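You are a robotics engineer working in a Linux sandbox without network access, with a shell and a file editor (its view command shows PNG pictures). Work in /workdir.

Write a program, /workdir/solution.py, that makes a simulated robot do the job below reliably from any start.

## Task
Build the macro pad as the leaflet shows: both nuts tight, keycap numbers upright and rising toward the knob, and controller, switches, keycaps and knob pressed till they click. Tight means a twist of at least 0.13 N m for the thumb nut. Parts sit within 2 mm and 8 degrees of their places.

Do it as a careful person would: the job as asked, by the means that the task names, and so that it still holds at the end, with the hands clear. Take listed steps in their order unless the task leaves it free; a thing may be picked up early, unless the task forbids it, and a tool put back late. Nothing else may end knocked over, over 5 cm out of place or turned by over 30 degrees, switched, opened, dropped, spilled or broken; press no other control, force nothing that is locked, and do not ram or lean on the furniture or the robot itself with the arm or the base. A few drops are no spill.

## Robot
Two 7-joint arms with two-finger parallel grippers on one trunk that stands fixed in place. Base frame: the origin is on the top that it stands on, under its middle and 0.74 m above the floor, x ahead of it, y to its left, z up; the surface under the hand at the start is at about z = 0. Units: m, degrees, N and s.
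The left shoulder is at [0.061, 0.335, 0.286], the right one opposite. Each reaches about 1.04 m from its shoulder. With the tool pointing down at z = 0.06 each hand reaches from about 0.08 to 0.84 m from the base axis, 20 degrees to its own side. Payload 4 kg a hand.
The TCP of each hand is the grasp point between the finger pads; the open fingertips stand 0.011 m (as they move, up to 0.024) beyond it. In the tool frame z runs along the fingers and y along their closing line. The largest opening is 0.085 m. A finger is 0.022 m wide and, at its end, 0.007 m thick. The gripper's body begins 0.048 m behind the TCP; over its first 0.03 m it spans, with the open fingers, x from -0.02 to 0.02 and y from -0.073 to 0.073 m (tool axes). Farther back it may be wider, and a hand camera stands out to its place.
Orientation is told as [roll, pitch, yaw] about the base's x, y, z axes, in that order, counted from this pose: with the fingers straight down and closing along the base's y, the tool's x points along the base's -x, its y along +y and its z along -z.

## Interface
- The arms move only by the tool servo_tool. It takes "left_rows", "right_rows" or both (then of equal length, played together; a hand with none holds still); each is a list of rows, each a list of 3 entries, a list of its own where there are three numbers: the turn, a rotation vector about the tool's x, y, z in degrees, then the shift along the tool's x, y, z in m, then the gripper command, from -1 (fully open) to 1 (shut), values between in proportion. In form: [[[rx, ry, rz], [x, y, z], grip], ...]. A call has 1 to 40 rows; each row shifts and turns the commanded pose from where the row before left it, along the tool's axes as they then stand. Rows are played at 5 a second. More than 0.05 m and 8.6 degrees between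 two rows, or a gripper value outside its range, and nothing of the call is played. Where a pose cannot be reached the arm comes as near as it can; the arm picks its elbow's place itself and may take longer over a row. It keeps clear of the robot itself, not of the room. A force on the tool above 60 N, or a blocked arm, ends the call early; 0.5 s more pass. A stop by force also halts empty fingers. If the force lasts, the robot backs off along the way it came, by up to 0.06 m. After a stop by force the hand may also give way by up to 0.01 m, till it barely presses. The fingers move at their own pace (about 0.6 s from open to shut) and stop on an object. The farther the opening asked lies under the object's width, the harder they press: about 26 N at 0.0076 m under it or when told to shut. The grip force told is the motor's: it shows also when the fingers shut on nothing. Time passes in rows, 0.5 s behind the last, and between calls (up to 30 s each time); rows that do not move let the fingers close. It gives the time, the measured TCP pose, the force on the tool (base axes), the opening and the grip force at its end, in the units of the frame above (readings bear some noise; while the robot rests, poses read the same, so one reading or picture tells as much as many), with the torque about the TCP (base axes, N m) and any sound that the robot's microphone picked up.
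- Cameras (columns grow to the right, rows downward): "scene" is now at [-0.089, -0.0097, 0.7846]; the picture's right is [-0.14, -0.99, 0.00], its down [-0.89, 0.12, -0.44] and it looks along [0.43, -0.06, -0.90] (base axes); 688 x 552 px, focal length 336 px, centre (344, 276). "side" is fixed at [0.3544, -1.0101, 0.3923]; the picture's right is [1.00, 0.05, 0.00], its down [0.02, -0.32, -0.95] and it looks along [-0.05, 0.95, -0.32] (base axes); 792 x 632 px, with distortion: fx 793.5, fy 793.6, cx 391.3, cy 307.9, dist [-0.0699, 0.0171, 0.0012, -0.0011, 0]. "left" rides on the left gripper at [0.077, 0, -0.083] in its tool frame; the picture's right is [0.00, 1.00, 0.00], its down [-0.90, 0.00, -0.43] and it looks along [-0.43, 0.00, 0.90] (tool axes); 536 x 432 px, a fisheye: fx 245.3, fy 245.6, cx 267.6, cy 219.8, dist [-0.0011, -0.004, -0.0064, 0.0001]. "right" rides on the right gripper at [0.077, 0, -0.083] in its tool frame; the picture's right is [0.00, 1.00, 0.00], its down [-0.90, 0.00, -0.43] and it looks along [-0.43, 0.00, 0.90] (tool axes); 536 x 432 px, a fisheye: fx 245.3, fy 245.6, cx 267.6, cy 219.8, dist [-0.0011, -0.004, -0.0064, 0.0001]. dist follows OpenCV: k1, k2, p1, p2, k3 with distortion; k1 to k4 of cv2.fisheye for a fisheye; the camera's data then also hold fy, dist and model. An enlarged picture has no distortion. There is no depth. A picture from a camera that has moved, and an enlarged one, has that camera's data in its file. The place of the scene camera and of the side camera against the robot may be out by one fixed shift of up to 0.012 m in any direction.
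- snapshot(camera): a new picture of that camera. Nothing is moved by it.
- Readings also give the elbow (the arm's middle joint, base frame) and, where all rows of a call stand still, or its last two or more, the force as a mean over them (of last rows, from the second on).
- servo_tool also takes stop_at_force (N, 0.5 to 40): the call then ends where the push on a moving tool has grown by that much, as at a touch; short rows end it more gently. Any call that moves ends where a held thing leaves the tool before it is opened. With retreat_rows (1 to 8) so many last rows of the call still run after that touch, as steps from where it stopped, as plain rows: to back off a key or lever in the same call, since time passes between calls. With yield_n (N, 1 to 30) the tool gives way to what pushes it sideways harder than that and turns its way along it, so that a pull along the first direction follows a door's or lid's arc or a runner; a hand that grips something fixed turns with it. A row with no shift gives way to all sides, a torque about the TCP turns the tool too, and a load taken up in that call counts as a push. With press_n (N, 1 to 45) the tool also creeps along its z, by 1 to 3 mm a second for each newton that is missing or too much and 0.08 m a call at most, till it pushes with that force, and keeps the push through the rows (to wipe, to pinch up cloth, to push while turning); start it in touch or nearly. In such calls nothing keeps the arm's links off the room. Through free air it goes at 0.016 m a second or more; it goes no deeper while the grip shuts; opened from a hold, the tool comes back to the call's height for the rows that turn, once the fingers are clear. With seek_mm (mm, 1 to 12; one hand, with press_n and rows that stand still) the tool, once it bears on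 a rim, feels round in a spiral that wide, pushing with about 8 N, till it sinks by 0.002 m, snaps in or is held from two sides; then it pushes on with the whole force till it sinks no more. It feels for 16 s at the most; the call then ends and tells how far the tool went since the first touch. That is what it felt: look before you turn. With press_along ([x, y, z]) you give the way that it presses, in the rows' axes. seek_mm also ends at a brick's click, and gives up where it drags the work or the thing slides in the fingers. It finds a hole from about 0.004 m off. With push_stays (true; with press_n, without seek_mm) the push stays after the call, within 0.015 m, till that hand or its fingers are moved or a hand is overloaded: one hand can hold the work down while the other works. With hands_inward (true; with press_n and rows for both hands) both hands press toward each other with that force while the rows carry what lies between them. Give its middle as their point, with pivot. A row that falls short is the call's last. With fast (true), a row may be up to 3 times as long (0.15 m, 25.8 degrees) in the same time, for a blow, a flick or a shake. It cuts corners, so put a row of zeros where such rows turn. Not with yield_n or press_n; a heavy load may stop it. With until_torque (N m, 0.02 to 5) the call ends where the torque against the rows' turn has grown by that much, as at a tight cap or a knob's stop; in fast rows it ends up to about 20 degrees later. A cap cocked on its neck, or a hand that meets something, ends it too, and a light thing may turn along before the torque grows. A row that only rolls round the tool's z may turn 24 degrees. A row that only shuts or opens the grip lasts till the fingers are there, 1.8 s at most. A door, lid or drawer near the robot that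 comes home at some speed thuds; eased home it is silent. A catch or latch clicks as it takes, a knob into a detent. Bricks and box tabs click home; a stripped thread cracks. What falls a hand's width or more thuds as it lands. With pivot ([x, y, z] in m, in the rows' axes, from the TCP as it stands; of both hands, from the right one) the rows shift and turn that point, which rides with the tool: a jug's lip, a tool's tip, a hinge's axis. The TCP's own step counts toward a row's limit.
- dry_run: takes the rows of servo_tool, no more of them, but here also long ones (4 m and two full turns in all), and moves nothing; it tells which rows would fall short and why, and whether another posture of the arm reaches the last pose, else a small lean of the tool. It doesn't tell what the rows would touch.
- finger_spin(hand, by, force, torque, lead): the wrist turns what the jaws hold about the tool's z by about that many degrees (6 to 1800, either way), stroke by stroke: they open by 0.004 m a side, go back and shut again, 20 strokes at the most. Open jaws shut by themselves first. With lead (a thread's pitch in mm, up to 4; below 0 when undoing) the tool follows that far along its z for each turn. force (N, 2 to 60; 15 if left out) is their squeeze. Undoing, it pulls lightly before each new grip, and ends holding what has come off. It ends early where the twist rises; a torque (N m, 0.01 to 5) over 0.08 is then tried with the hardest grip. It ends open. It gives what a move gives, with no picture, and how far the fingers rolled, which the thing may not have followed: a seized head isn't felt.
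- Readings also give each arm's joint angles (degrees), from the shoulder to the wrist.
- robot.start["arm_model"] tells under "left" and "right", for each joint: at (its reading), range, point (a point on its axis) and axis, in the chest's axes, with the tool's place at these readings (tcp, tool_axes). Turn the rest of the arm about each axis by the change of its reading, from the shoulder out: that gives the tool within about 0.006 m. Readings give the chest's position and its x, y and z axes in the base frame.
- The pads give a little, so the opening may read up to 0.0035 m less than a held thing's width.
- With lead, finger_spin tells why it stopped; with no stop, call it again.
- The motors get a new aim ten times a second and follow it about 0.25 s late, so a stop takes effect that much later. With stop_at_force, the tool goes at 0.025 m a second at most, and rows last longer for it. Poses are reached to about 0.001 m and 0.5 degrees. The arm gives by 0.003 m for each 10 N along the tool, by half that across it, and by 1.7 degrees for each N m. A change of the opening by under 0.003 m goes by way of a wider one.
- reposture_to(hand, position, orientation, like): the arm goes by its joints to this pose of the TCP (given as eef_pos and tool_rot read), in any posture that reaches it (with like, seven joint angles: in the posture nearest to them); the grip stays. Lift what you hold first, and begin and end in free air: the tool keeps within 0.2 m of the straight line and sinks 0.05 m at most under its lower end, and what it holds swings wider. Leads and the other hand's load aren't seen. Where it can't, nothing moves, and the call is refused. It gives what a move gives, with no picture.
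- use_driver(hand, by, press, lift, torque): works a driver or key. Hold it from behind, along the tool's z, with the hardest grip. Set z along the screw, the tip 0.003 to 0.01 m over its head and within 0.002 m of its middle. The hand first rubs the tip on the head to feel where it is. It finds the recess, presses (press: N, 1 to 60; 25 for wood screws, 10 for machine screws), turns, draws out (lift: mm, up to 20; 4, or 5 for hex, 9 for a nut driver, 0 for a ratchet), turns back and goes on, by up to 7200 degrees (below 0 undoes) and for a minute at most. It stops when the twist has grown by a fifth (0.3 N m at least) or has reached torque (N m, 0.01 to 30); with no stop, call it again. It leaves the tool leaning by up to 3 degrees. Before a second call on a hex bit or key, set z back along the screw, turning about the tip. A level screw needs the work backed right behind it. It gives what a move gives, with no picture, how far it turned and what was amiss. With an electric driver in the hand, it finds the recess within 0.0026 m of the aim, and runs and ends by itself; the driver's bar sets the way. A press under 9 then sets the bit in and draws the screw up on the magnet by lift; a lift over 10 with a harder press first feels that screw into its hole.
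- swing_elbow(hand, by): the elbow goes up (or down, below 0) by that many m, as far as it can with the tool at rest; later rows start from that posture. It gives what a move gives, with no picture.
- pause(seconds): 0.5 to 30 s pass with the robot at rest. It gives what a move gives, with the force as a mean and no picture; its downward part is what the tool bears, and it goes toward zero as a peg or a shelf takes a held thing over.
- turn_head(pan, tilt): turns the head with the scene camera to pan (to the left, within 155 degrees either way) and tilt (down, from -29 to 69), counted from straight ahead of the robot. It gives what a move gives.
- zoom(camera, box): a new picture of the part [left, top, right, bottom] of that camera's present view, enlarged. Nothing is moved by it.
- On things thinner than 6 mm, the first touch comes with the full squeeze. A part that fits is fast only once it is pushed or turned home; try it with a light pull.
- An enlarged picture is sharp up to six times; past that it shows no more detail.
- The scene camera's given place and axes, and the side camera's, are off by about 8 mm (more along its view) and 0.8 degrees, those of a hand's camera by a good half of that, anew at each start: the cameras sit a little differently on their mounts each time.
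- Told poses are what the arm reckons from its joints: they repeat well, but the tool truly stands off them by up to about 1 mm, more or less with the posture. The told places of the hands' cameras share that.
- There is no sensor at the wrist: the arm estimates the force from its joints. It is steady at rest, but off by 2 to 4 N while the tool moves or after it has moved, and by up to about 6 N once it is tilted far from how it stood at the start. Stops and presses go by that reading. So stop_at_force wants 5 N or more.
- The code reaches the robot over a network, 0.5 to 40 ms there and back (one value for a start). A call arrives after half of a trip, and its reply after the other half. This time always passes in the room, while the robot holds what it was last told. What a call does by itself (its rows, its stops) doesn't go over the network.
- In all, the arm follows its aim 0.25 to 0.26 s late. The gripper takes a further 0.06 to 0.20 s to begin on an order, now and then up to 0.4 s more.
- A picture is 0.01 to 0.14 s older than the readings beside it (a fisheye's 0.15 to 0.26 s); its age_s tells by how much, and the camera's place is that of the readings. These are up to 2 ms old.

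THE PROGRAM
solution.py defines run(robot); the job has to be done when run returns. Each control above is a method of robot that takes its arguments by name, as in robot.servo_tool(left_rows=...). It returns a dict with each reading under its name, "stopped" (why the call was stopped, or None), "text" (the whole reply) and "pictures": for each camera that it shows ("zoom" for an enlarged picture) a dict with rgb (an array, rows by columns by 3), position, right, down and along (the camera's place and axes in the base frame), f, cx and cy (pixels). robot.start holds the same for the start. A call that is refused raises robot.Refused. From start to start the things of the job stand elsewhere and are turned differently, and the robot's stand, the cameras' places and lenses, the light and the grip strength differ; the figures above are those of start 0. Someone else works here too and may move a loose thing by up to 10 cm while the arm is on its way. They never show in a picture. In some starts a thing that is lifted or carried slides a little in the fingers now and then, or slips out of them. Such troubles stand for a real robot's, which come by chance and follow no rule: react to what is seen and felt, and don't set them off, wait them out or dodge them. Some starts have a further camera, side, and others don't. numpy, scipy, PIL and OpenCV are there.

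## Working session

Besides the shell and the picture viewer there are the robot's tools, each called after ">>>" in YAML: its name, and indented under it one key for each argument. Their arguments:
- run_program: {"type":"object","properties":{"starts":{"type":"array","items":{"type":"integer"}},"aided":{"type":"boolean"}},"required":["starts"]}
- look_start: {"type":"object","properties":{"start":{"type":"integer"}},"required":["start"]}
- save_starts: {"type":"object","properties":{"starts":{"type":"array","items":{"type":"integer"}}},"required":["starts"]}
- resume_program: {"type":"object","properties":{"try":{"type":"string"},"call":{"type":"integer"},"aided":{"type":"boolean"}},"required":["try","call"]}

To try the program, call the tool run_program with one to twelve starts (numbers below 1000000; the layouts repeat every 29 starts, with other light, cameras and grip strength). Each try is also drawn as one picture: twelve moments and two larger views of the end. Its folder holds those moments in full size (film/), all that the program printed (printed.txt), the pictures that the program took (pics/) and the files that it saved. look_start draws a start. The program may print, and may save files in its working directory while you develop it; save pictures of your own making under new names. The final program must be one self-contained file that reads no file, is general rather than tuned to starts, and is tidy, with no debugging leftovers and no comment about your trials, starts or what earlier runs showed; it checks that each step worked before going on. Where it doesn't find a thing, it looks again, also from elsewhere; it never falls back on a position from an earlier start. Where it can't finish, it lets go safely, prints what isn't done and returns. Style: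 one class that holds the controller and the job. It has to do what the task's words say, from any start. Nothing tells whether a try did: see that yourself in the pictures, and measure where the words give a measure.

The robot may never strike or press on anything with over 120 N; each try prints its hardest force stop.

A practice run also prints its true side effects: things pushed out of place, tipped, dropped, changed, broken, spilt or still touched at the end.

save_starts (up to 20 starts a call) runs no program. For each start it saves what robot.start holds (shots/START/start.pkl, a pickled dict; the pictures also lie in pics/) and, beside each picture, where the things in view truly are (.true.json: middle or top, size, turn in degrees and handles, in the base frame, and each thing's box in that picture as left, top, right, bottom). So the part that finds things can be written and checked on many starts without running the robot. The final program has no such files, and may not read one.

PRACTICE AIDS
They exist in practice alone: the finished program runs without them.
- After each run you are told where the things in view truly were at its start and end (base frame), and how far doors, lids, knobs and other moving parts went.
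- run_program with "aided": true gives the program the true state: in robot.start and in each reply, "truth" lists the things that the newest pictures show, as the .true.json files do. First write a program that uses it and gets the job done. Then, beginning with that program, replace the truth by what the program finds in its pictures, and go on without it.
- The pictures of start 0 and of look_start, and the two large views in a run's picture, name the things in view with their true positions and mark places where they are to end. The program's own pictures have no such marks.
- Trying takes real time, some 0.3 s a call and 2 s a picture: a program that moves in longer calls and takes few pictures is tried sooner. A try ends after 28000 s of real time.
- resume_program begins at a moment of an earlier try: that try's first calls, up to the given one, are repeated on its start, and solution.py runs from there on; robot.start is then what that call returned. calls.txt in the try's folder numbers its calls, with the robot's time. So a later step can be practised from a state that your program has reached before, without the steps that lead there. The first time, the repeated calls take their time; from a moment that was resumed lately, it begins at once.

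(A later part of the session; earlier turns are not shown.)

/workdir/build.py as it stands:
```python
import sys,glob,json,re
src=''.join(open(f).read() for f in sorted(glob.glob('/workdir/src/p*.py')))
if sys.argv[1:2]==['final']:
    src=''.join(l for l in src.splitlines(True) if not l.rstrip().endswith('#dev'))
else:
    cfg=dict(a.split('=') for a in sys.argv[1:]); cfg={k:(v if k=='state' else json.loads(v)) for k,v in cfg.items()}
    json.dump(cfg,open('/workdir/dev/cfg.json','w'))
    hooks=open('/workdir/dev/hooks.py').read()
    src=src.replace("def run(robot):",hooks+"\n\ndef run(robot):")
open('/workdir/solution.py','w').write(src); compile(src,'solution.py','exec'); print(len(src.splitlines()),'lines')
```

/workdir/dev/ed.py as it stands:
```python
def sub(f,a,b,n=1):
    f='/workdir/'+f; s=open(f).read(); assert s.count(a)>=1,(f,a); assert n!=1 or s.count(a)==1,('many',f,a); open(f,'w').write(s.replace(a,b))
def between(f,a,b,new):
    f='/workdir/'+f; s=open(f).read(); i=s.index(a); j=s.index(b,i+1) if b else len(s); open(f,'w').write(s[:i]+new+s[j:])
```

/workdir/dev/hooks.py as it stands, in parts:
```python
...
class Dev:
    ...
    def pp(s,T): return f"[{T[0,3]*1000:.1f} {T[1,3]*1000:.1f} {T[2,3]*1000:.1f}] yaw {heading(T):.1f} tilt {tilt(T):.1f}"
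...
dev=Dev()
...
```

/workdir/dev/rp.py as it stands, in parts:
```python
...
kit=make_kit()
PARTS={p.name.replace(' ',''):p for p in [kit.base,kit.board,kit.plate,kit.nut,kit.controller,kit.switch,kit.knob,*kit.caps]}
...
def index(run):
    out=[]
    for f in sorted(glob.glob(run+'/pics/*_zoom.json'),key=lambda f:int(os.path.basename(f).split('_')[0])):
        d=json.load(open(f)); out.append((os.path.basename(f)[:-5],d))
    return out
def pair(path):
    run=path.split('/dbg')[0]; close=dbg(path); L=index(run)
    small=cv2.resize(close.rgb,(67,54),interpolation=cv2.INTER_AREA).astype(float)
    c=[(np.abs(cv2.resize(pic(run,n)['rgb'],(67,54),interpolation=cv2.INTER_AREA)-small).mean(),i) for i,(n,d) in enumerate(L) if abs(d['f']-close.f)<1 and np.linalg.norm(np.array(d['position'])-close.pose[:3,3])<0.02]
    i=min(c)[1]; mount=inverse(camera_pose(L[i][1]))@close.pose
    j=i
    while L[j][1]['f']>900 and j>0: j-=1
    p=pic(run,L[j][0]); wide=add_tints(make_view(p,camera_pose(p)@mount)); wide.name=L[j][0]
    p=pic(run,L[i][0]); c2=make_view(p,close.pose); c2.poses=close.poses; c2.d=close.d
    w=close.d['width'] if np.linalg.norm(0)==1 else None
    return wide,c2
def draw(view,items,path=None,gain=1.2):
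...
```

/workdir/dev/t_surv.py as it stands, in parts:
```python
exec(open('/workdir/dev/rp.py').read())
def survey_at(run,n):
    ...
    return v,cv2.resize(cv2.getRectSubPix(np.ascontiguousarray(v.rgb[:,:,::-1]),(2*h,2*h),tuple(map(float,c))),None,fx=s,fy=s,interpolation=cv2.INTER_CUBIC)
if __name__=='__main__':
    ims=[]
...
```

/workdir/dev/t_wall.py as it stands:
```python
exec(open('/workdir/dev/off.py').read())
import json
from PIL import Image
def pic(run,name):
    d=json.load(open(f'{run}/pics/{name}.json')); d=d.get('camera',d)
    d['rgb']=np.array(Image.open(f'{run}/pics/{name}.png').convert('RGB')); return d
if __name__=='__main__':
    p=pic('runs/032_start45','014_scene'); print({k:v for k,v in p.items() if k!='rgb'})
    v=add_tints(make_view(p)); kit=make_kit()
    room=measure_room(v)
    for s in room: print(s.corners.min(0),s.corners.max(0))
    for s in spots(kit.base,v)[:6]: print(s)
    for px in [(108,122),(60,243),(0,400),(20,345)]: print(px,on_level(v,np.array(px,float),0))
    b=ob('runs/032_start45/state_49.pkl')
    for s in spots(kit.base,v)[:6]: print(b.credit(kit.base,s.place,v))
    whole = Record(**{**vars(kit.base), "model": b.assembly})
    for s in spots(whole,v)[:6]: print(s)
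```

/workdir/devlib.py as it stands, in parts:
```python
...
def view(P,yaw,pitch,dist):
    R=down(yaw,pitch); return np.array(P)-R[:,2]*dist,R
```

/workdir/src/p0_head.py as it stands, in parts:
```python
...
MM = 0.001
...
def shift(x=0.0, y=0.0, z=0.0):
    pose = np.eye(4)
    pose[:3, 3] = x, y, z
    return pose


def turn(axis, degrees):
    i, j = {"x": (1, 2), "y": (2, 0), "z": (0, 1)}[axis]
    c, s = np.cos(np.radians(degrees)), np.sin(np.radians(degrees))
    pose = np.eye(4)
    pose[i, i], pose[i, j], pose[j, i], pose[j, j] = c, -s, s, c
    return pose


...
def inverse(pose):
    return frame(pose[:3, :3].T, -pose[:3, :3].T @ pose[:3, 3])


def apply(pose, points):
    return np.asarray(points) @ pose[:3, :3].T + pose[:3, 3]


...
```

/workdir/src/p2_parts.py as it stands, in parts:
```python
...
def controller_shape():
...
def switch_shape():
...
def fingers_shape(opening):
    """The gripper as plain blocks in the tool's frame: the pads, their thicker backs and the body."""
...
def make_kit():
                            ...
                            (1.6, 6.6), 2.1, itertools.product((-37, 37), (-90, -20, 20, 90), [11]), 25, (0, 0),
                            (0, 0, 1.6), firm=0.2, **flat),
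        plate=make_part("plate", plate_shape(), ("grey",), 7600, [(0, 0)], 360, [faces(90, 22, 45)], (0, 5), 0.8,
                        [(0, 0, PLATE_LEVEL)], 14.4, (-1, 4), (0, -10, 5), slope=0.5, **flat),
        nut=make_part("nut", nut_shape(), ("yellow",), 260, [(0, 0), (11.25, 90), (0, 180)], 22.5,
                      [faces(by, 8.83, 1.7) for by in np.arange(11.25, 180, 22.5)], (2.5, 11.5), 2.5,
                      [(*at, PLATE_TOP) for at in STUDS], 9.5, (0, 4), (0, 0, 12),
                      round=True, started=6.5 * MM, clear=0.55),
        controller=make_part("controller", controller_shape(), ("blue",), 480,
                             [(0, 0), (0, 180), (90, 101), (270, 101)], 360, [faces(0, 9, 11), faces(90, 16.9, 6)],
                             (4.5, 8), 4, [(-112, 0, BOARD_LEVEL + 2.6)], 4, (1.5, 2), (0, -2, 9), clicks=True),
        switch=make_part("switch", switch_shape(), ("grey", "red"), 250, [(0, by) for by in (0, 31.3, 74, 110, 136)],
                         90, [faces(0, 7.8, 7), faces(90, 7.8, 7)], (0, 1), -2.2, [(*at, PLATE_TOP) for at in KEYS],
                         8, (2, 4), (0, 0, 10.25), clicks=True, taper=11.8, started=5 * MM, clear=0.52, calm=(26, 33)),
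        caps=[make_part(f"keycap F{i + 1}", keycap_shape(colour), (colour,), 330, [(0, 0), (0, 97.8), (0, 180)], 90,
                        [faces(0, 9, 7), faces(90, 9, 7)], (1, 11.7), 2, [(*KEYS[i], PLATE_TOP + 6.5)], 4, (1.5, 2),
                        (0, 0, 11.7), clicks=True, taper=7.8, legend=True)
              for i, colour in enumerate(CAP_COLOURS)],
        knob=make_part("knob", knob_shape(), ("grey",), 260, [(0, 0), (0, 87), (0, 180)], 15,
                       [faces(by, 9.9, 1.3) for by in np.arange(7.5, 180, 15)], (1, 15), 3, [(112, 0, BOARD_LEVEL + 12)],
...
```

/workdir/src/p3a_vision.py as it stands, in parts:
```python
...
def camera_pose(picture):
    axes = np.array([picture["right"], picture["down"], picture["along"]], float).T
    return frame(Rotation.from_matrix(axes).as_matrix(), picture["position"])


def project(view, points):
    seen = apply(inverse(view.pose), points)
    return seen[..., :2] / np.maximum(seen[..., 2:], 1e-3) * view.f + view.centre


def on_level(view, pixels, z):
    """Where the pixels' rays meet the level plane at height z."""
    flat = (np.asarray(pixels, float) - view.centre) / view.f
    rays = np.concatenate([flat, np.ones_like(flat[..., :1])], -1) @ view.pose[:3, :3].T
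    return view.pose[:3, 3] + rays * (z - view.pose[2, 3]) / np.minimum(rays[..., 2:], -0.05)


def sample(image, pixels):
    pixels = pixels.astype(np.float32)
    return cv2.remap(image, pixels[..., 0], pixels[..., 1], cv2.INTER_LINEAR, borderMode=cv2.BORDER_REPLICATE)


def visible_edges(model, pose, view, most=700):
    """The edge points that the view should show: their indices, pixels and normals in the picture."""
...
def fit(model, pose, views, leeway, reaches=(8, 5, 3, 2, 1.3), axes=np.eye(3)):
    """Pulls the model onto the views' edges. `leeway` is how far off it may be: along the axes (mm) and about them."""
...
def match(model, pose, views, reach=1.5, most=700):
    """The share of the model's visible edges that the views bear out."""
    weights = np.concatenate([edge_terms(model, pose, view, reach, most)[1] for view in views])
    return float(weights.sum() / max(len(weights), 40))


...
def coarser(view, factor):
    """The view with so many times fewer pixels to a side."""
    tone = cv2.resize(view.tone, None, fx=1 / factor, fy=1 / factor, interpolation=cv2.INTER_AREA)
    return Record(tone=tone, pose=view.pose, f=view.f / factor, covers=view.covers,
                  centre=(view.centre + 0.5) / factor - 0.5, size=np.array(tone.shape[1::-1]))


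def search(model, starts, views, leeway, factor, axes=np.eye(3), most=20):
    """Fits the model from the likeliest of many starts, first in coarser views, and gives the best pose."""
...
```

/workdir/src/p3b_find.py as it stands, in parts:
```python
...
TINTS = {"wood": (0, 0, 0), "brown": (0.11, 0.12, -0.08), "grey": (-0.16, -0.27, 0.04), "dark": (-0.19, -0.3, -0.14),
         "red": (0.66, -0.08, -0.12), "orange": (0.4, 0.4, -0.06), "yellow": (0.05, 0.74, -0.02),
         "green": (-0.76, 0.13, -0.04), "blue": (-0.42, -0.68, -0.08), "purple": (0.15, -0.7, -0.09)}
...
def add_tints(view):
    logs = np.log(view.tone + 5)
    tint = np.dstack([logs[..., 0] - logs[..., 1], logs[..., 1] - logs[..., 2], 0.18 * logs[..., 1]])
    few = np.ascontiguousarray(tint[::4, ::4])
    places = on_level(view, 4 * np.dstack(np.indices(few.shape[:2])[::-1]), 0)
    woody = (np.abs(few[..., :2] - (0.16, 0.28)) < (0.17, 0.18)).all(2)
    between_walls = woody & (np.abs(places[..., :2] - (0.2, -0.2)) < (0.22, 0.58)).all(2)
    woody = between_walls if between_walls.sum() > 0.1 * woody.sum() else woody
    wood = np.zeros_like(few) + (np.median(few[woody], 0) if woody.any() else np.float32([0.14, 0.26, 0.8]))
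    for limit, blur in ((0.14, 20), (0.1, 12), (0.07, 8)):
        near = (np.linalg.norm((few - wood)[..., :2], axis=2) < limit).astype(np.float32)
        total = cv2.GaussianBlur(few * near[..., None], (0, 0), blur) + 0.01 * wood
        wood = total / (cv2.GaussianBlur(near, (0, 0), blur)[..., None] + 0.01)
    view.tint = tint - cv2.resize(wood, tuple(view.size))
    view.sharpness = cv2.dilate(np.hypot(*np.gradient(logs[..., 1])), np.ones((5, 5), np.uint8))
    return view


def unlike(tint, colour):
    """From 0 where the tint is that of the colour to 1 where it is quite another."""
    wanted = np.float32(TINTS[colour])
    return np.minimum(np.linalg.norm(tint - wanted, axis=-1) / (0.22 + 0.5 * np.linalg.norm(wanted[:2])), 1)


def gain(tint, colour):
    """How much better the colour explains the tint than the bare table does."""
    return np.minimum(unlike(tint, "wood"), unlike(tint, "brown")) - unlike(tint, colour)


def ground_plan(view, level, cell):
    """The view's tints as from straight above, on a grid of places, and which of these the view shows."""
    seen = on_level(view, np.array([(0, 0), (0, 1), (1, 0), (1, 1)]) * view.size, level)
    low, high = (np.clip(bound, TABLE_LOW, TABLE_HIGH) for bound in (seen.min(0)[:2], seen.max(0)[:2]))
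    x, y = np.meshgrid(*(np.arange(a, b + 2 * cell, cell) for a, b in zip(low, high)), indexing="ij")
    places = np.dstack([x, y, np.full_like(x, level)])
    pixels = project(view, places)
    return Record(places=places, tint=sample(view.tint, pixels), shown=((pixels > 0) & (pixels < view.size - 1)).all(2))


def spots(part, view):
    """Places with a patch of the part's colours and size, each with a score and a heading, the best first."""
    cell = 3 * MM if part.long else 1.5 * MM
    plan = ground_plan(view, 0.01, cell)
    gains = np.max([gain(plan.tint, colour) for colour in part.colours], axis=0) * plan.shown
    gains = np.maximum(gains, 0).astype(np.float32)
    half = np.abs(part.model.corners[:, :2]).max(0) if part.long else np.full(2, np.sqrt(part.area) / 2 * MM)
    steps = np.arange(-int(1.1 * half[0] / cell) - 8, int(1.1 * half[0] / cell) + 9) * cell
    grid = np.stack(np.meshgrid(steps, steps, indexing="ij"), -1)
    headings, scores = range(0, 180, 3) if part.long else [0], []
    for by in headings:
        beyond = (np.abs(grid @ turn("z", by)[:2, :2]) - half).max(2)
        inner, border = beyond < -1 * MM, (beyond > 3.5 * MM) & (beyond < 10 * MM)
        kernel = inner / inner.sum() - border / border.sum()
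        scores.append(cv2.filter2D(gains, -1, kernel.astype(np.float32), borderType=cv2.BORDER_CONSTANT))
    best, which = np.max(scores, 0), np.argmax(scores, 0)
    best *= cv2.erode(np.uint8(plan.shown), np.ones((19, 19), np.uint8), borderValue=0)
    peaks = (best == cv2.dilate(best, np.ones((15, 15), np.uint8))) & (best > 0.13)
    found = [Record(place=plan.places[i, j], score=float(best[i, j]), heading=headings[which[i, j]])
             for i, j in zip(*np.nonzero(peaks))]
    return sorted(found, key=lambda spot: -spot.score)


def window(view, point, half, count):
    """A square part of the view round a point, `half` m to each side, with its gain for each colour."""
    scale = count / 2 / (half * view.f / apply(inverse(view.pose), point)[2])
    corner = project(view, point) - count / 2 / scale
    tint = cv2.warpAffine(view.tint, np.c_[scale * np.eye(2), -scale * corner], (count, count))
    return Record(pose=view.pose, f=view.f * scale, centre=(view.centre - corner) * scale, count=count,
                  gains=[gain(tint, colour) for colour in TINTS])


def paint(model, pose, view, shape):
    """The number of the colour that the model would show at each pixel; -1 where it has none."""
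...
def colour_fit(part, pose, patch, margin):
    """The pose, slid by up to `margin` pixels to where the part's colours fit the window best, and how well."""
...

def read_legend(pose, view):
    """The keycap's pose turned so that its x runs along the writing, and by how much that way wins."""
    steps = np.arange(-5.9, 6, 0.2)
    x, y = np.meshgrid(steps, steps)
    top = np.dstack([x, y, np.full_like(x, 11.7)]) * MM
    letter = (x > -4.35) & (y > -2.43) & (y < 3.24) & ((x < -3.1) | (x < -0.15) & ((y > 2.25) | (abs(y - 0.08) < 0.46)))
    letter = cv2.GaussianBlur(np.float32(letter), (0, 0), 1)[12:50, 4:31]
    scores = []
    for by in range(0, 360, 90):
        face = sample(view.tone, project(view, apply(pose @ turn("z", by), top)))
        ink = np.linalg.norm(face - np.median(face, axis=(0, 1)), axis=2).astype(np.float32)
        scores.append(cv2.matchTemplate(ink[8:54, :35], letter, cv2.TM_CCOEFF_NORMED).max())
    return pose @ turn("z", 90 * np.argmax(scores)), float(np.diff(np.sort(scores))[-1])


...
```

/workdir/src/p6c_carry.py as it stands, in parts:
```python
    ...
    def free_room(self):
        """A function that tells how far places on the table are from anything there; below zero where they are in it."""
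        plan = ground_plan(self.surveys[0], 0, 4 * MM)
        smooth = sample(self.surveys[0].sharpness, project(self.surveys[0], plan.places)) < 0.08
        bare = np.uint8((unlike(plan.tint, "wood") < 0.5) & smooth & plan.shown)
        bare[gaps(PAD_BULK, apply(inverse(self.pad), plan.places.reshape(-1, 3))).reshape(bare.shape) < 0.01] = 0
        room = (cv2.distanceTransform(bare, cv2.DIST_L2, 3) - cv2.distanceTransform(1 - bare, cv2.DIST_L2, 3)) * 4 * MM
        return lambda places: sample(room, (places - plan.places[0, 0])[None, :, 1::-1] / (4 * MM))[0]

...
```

View /tmp/m.png

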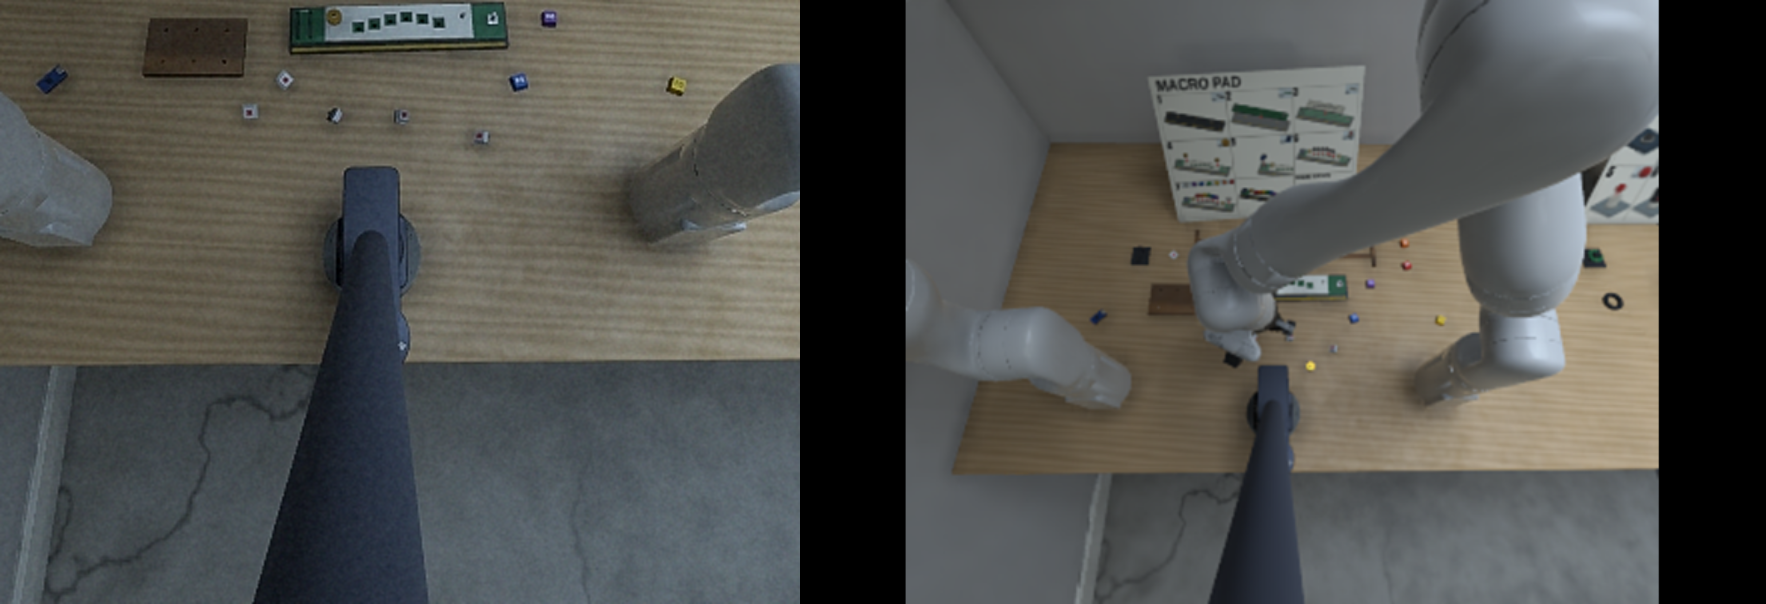

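```bash
cd /workdir; cat > dev/t_see.py <<'E'
exec(open('/workdir/dev/rp.py').read())
run,lo,hi=sys.argv[1],int(sys.argv[2]),int(sys.argv[3]); p=np.array(list(map(float,sys.argv[4:7]))); ims=[]
for n,d in index('runs/'+run):
    if not lo<=int(n.split('_')[0])<=hi or d['position'][2]>0.6: continue
    v=Record(pose=camera_pose(d),f=d['f'],centre=np.array([d['cx'],d['cy']])); c=project(v,p)
    if (c>20).all() and (c<(516,412)).all():
        im=np.ascontiguousarray(pic('runs/'+run,n)['rgb'][:,:,::-1]); h=int(0.045*d['f']/np.linalg.norm(p-d['position']))
        im=cv2.resize(cv2.getRectSubPix(im,(2*h,2*h),tuple(map(float,c))),(250,250),interpolation=cv2.INTER_CUBIC); cv2.putText(im,n[:-5],(2,12),0,0.45,(0,255,255)); ims.append(im)
print(len(ims)); ims=ims[:12]; ims+=[0*ims[0]]*(-len(ims)%6)
cv2.imwrite('/tmp/m.png',np.vstack([np.hstack(ims[i:i+6]) for i in range(0,len(ims),6)]))
E
python3 dev/t_see.py 038_start118 455 560 0.042 -0.013 0.006; cp /tmp/m.png /tmp/m1.png; python3 dev/t_see.py 038_start116 260 530 0.175 0.06 0.02;  python3 -c "
import cv2,numpy as np
cv2.imwrite('/tmp/m.png',np.vstack([cv2.imread('/tmp/m1.png')[:250],cv2.imread('/tmp/m.png')[:250]]))"
```

```text
4
26
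```

View /tmp/m.png

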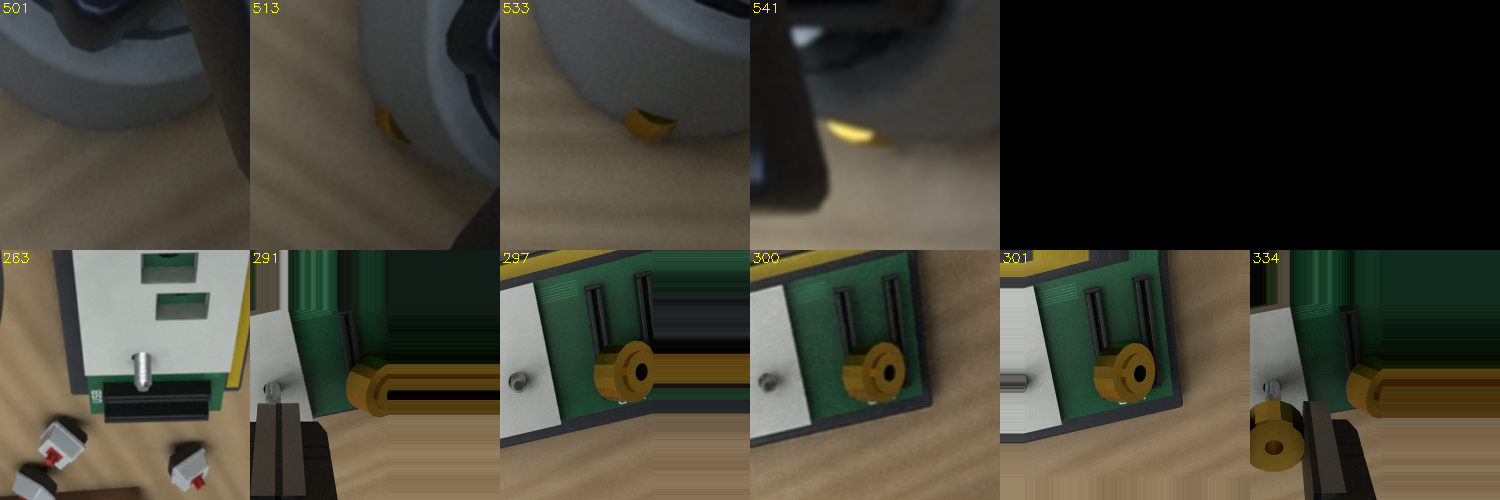

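```bash
cd /workdir; python3 - <<'E'
exec(open('/workdir/dev/ed.py').read())
sub('src/p3b_find.py','''def read_legend(pose, view):''','''def edge_maps(view, margin):
    """For eight directions and each pixel, how clearly edges across that direction show in the square round it."""
    right, down = np.gradient(view.tone, axis=(1, 0))
    total, faint = np.sum(right ** 2 + down ** 2, 2) + 1e-6, 0.06 * (view.tone.mean(2) + 25)
    maps = []
    for by in np.arange(8) * np.pi / 8:
        across = np.sum((right * np.cos(by) + down * np.sin(by)) ** 2, 2) / total
        clear = np.float32(across ** 4 * total / (total + faint ** 2))
        maps.append(np.pad(cv2.GaussianBlur(cv2.dilate(clear, np.ones((2, 2))), (0, 0), 1), margin))
    return np.lib.stride_tricks.sliding_window_view(np.array(maps), (2 * margin + 1,) * 2, (1, 2))


def recognise_tumbled(part, spot, wide, close):
    """As `recognise`, for a small part that may lie any way up, as it does where it leans on something."""
    rough, margin = coarser(close, 3), 28
    maps, guesses = edge_maps(rough, margin), []
    middle = on_level(wide, project(wide, spot.place), 0.02)
    for lean, roll in itertools.product(range(0, 181, 15), np.arange(0, part.likeness, 15)):
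        for by in np.linspace(0, 360, max(round(24 * np.sin(np.radians(lean))), 1), endpoint=False):
            pose = shift(*middle) @ turn("z", by) @ turn("x", lean) @ turn("z", roll) @ shift(*-part.middle)
            _, pixels, normals = visible_edges(part.model, pose, rough, 260)
            ways = np.round(np.arctan2(normals[:, 1], normals[:, 0]) * 8 / np.pi).astype(int) % 8
            scores = maps[(ways, *pixels.round().astype(int).T[::-1])].sum(0) / max(len(ways), 40)
            _, score, _, at = cv2.minMaxLoc(scores)
            slid = on_level(rough, project(rough, middle) + at - margin, middle[2])
            guesses.append((score, shift(*(slid - middle)) @ pose))
    patch, results = window(wide, spot.place, part.radius + 0.012, 80), []
    for _, pose in sorted(guesses, key=lambda guess: -guess[0])[:40]:
        pose = fit(part.model, pose, [rough], (4, 4, 12, 10, 10, 10), (4, 2.5, 1.5))
        results.append(Record(pose=pose, patch=patch, colours=colour_fit(part, pose, patch, 1).share))
    results = sorted(results, key=lambda result: -match(part.model, result.pose, [rough]) - 0.3 * result.colours)[:8]
    for result in results:
        result.pose = fit(part.model, result.pose, [close], (3, 3, 8, 6, 6, 6), (5, 3, 2, 1.3))
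        result.edges = match(part.model, result.pose, [close])
    return max(results, key=lambda result: result.edges + 0.3 * result.colours)


def read_legend(pose, view):''')
E
python3 build.py; cat > dev/t_tum.py <<'E'
exec(open('/workdir/dev/rp.py').read())
def tumble(path):
    part=PARTS[path.split('_')[-1][:-4]]; wide,close=pair(path)
    c=on_level(close,close.size/2,0.01); sp=Record(place=c,heading=0,score=0)
    t=time.time(); f=recognise_tumbled(part,sp,wide,close); f.t=time.time()-t
    return part,close,f
if __name__=='__main__':
    ims=[]
    for n in sys.argv[1:]:
        part,close,f=tumble(glob.glob('runs/'+n.replace(':','_start',1).replace(':','/dbg/')+'_*.pkl')[0]); print(n,part.name,round(f.edges,2),round(f.colours,2),dev.pp(f.pose),round(f.t,1))
        ims.append(cv2.resize(draw(close,[(part.model,f.pose)],None,1.2)[66:366,118:418],(250,250),interpolation=cv2.INTER_AREA))
    ims+=[0*ims[0]]*(-len(ims)%6); cv2.imwrite('/tmp/m.png',np.vstack([np.hstack(ims[i:i+6]) for i in range(0,len(ims),6)]))
E
export OMP_NUM_THREADS=1 OPENBLAS_NUM_THREADS=1; python3 dev/t_tum.py 038:117:586 038:92:738 038:116:263 038:116:428 038:116:509 037:64:1435 038:116:268 038:116:424 038:92:685 038:119:1140 038:105:871 038:118:603
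```

```text
2006 lines
038:117:586 switch 0.47 0.79 [280.1 2.8 21.7] yaw -67.7 tilt 91.9 1.5
038:92:738 switch 0.53 0.8 [291.3 -19.4 28.3] yaw 90.9 tilt 22.1 1.7
038:116:263 nut 0.77 0.6 [174.0 62.5 35.2] yaw -21.6 tilt 146.7 0.9
038:116:428 nut 0.75 0.57 [177.9 63.2 35.1] yaw -21.5 tilt 146.0 0.9
038:116:509 nut 0.75 0.65 [178.0 63.1 35.0] yaw -21.9 tilt 146.1 0.9
037:64:1435 knob 0.68 0.5 [279.0 -21.0 28.7] yaw -178.2 tilt 67.5 1.0
038:116:268 nut 0.43 0.67 [229.5 -219.1 7.4] yaw -125.1 tilt 96.0 1.0
038:116:424 nut 0.42 0.66 [218.8 -211.9 7.0] yaw 55.3 tilt 90.1 1.0
038:92:685 switch 0.25 0.45 [321.2 -387.3 36.5] yaw 139.5 tilt 158.1 1.6
038:119:1140 switch 0.47 0.55 [349.1 -745.6 2.8] yaw 7.9 tilt 139.8 1.7
038:105:871 controller 0.58 0.44 [361.1 -190.1 32.3] yaw -166.8 tilt 113.4 3.6
038:118:603 nut 0.67 0.52 [347.4 24.2 31.2] yaw 14.2 tilt 13.6 1.0
```

View /tmp/m.png

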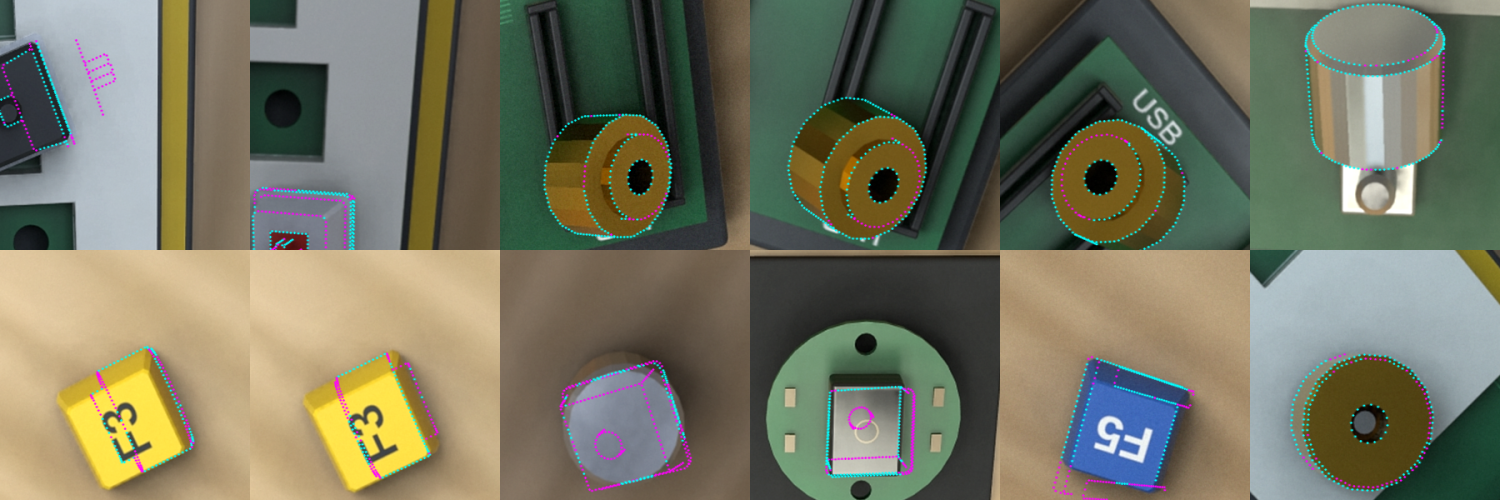

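```bash
cd /workdir; python3 - <<'E'
exec(open('/workdir/dev/ed.py').read())
f='src/p3b_find.py'
sub(f,'''    view.sharpness = cv2''','''    view.novel, view.weight = off_table(view.tint), np.ones(tint.shape[:2], np.float32)
    view.sharpness = cv2''')
between(f,'def gain(tint, colour):','def ground_plan','''def off_table(tint):
    return np.minimum(unlike(tint, "wood"), unlike(tint, "brown"))


def discount(view, model, pose):
    """Takes the colours of a known thing as no news where the view shows it; what else is there counts the more."""
    canvas = paint(model, pose, view, view.novel.shape)
    for number, colour in enumerate(TINTS):
        there = cv2.dilate(np.uint8(canvas == number), np.ones((7, 7))) > 0
        view.novel[there] = np.minimum(view.novel[there], unlike(view.tint[there], colour))
    view.weight[canvas == list(TINTS).index("grey")] = 2.5
    return view


''')
sub(f,'''    return Record(places=places, tint=sample(view.tint, pixels), shown=((pixels > 0) & (pixels < view.size - 1)).all(2))''',
'''    return Record(places=places, pixels=pixels, tint=sample(view.tint, pixels),
                  shown=((pixels > 0) & (pixels < view.size - 1)).all(2))''')
sub(f,'''    gains = np.max([gain(plan.tint, colour) for colour in part.colours], axis=0) * plan.shown
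    gains = np.maximum(gains, 0).astype(np.float32)
''','''    gains = sample(view.novel, plan.pixels) - np.min([unlike(plan.tint, colour) for colour in part.colours], axis=0)
    gains = np.float32(np.clip(gains, 0, 1) * sample(view.weight, plan.pixels) * plan.shown)
''')
between(f,'    peaks = (best ==','def window','''    best *= best == cv2.dilate(best, np.ones((15, 15))) if part.long else 1
    found = []
    while best.max() > 0.13:
        i, j = np.unravel_index(best.argmax(), best.shape)
        found.append(Record(place=plan.places[i, j], score=float(best[i, j]), heading=headings[which[i, j]]))
        best[max(i - 7, 0):i + 8, max(j - 7, 0):j + 8] = 0
    return found


''')
sub(f,'gains=[gain(tint, colour) for colour in TINTS])','gains=[off_table(tint) - unlike(tint, colour) for colour in TINTS])')
sub(f,'rough, margin = coarser(close, 3), 28','rough, margin = coarser(close, 3), 36')
sub('src/p2_parts.py','controller_shape(), ("blue",), 480','controller_shape(), ("blue", "dark"), 480')
sub('src/p2_parts.py','switch_shape(), ("grey", "red"), 250','switch_shape(), ("grey", "red", "dark"), 250')
sub('src/p6c_carry.py','sample(self.surveys[0].sharpness, project(self.surveys[0], plan.places))','sample(self.surveys[0].sharpness, plan.pixels)')
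E
grep -n "gain(" src/*; python3 build.py; cat > dev/t_pad.py <<'E'
exec(open('/workdir/dev/rp.py').read())
def state_before(run,c):
    return max((int(f.split('_')[-1][:-4]),f) for f in glob.glob(run+'/state_*.pkl') if int(f.split('_')[-1][:-4])<=c)[1]
ims=[]
for n in sys.argv[1:]:
    path=glob.glob('runs/'+n.replace(':','_start',1).replace(':','/dbg/')+'_*.pkl')[0]; run=path.split('/dbg')[0]
    part=PARTS[path.split('_')[-1][:-4]]; wide,close=pair(path); b=ob(state_before(run,int(n.split(':')[-1])))
    discount(wide,b.assembly,b.pad); im=np.ascontiguousarray(wide.rgb[:,:,::-1])
    for s in spots(part,wide):
        p=project(wide,s.place).astype(int); cv2.circle(im,tuple(map(int,p)),3,(0,255,0),-1); cv2.putText(im,f'{s.score:.2f}',tuple(map(int,p+4)),0,0.6,(0,255,255) if s.score>0.28 else (255,0,255),2)
    cv2.putText(im,part.name,(3,18),0,0.7,(255,255,255),2); ims.append(cv2.resize(im,None,fx=0.72,fy=0.72,interpolation=cv2.INTER_AREA))
ims+=[0*ims[0]]*(-len(ims)%4); cv2.imwrite('/tmp/m.png',np.vstack([np.hstack(ims[i:i+4]) for i in range(0,len(ims),4)]))
E
python3 dev/t_pad.py 038:117:586 038:92:738 038:116:263 037:64:1435 038:119:1030 038:119:1293 037:92:1407 037:118:1285
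```

```text
src/p6c_carry.py:133:    def look_again(self, hand, part, found):
src/p6c_carry.py:155:        pose = self.look_again(hand, part, found)
2020 lines
```

View /tmp/m.png

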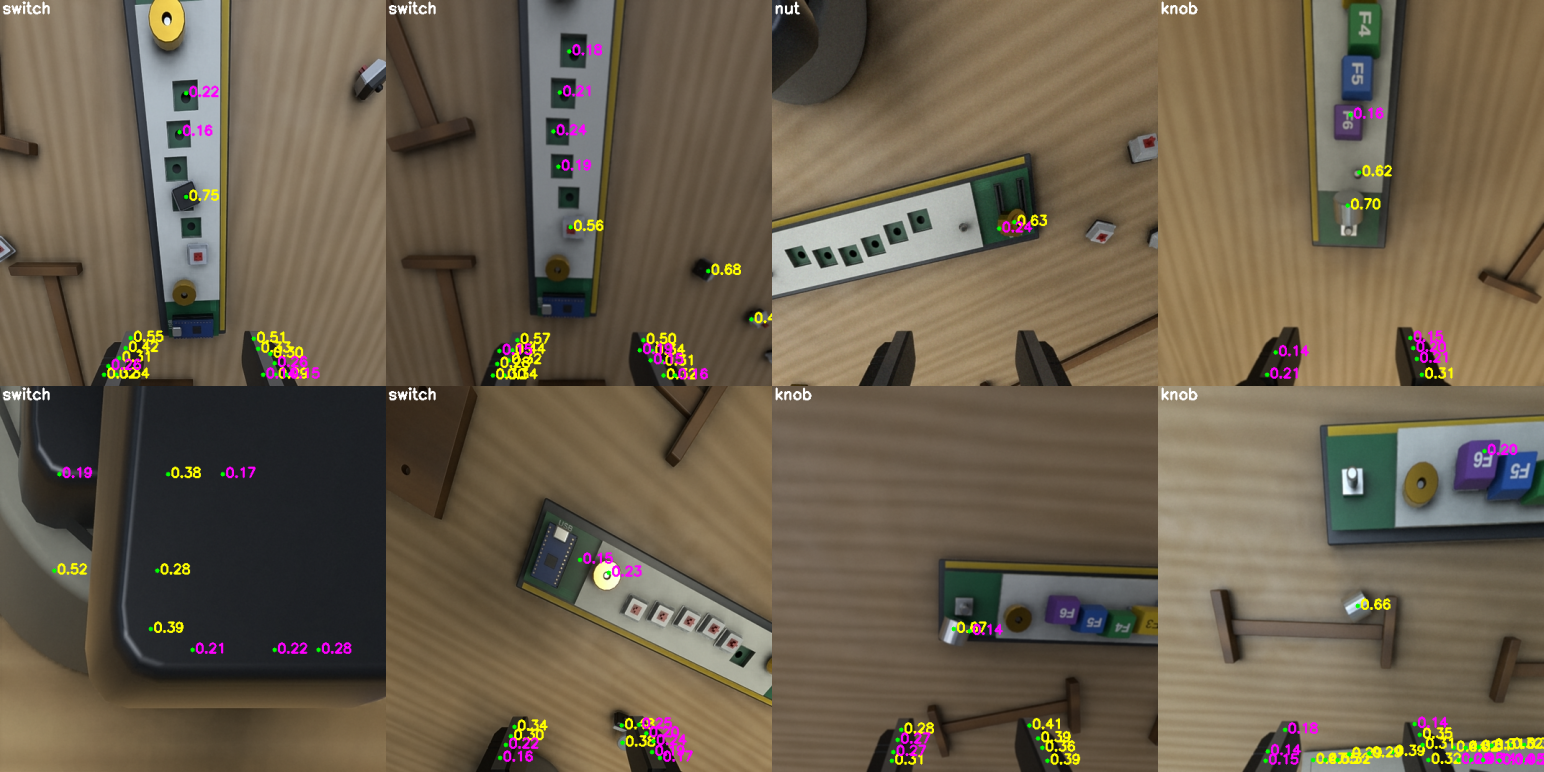

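```bash
cd /workdir; cat > dev/t_held.py <<'E'
exec(open('/workdir/dev/rp.py').read())
part=kit.switch; ims=[]
def load(path):
    v=dbg(path); tool=v.d['covers'][0]; w=min(v.d['width'],v.d['width_r']); v.covers=[(fingers_shape(w),tool)]; return v,tool,w
def rel(tool,pose):
    o=inverse(tool)@pose; c=apply(o,(0,0,0.0005))/MM
    return f"y{c[1]:+.1f} x{c[0]:+.1f} z{c[2]:.1f} rock{np.degrees(np.arcsin(o[1,2])):+.1f} twist{np.degrees(np.arcsin(min(o[1,0],o[1,1],key=abs))):+.1f}"
if __name__=='__main__':
  for n in sys.argv[1:]:
    v,tool,w=load(glob.glob('runs/'+n.replace(':','_start',1).replace(':','/dbg/')+'_held.pkl')[0]); old=v.poses[0]
    o=inverse(tool)@old; pivot=shift(*apply(o,(0,0,0.0005)))
    starts=[tool@shift(x*MM,y*MM,z*MM)@pivot@turn('x',r)@turn('y',s)@turn('z',t)@inverse(pivot)@o for x in(-1,0,1) for y in(-1,0,1) for z in (0,) for r in range(-24,25,6) for s in (-8,0,8) for t in (-4,0,4)]
    p=search(part.model,starts,[v],(3,2,3,8,8,5),3,tool[:3,:3],40)
    print(n,round(w*1000,1),'old',round(match(part.model,old,[v]),2),rel(tool,old),'| new',round(match(part.model,p,[v]),2),rel(tool,p))
    ims.append(cv2.resize(draw(v,[(part.model,p)],None,1.3)[66:366,118:418],(375,375)))
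  ims+=[0*ims[0]]*(-len(ims)%4); cv2.imwrite('/tmp/m.png',np.vstack([np.hstack(ims[i:i+4]) for i in range(0,len(ims),4)]))
E
python3 dev/t_held.py 038:92:701 038:92:712 038:92:717 038:92:725 038:92:756 038:92:895 038:119:633 038:119:673
```

```text
038:92:701 15.6 old 0.67 y+0.3 x-2.3 z21.0 rock-5.8 twist-0.4 | new 0.62 y-0.3 x-2.3 z21.0 rock-1.9 twist+2.3
038:92:712 15.6 old 0.72 y-0.5 x-3.4 z19.8 rock-3.9 twist+0.4 | new 0.72 y-0.5 x-3.3 z19.8 rock-3.9 twist+0.4
038:92:717 15.6 old 0.45 y+0.1 x-2.5 z19.7 rock+4.0 twist+3.5 | new 0.7 y+1.5 x-2.8 z20.1 rock-3.8 twist+0.5
038:92:725 15.6 old 0.45 y+0.7 x-2.1 z19.7 rock+2.0 twist+5.9 | new 0.67 y+2.0 x-2.9 z20.3 rock-6.2 twist-0.8
038:92:756 15.6 old 0.44 y-0.2 x-1.6 z21.2 rock+14.3 twist+5.5 | new 0.61 y+1.3 x-1.4 z21.2 rock+5.4 twist-0.7
038:92:895 15.6 old 0.39 y-0.4 x-2.7 z20.4 rock-6.7 twist-2.8 | new 0.68 y+1.1 x-2.1 z19.5 rock-1.3 twist+0.5
038:119:633 15.7 old 0.61 y-0.6 x-1.4 z22.6 rock-8.0 twist+2.9 | new 0.63 y-1.2 x-2.0 z23.4 rock-3.7 twist+2.2
038:119:673 15.7 old 0.6 y-0.6 x-1.6 z19.6 rock-8.0 twist-0.1 | new 0.6 y-0.6 x-1.6 z19.5 rock-8.0 twist-0.1
```

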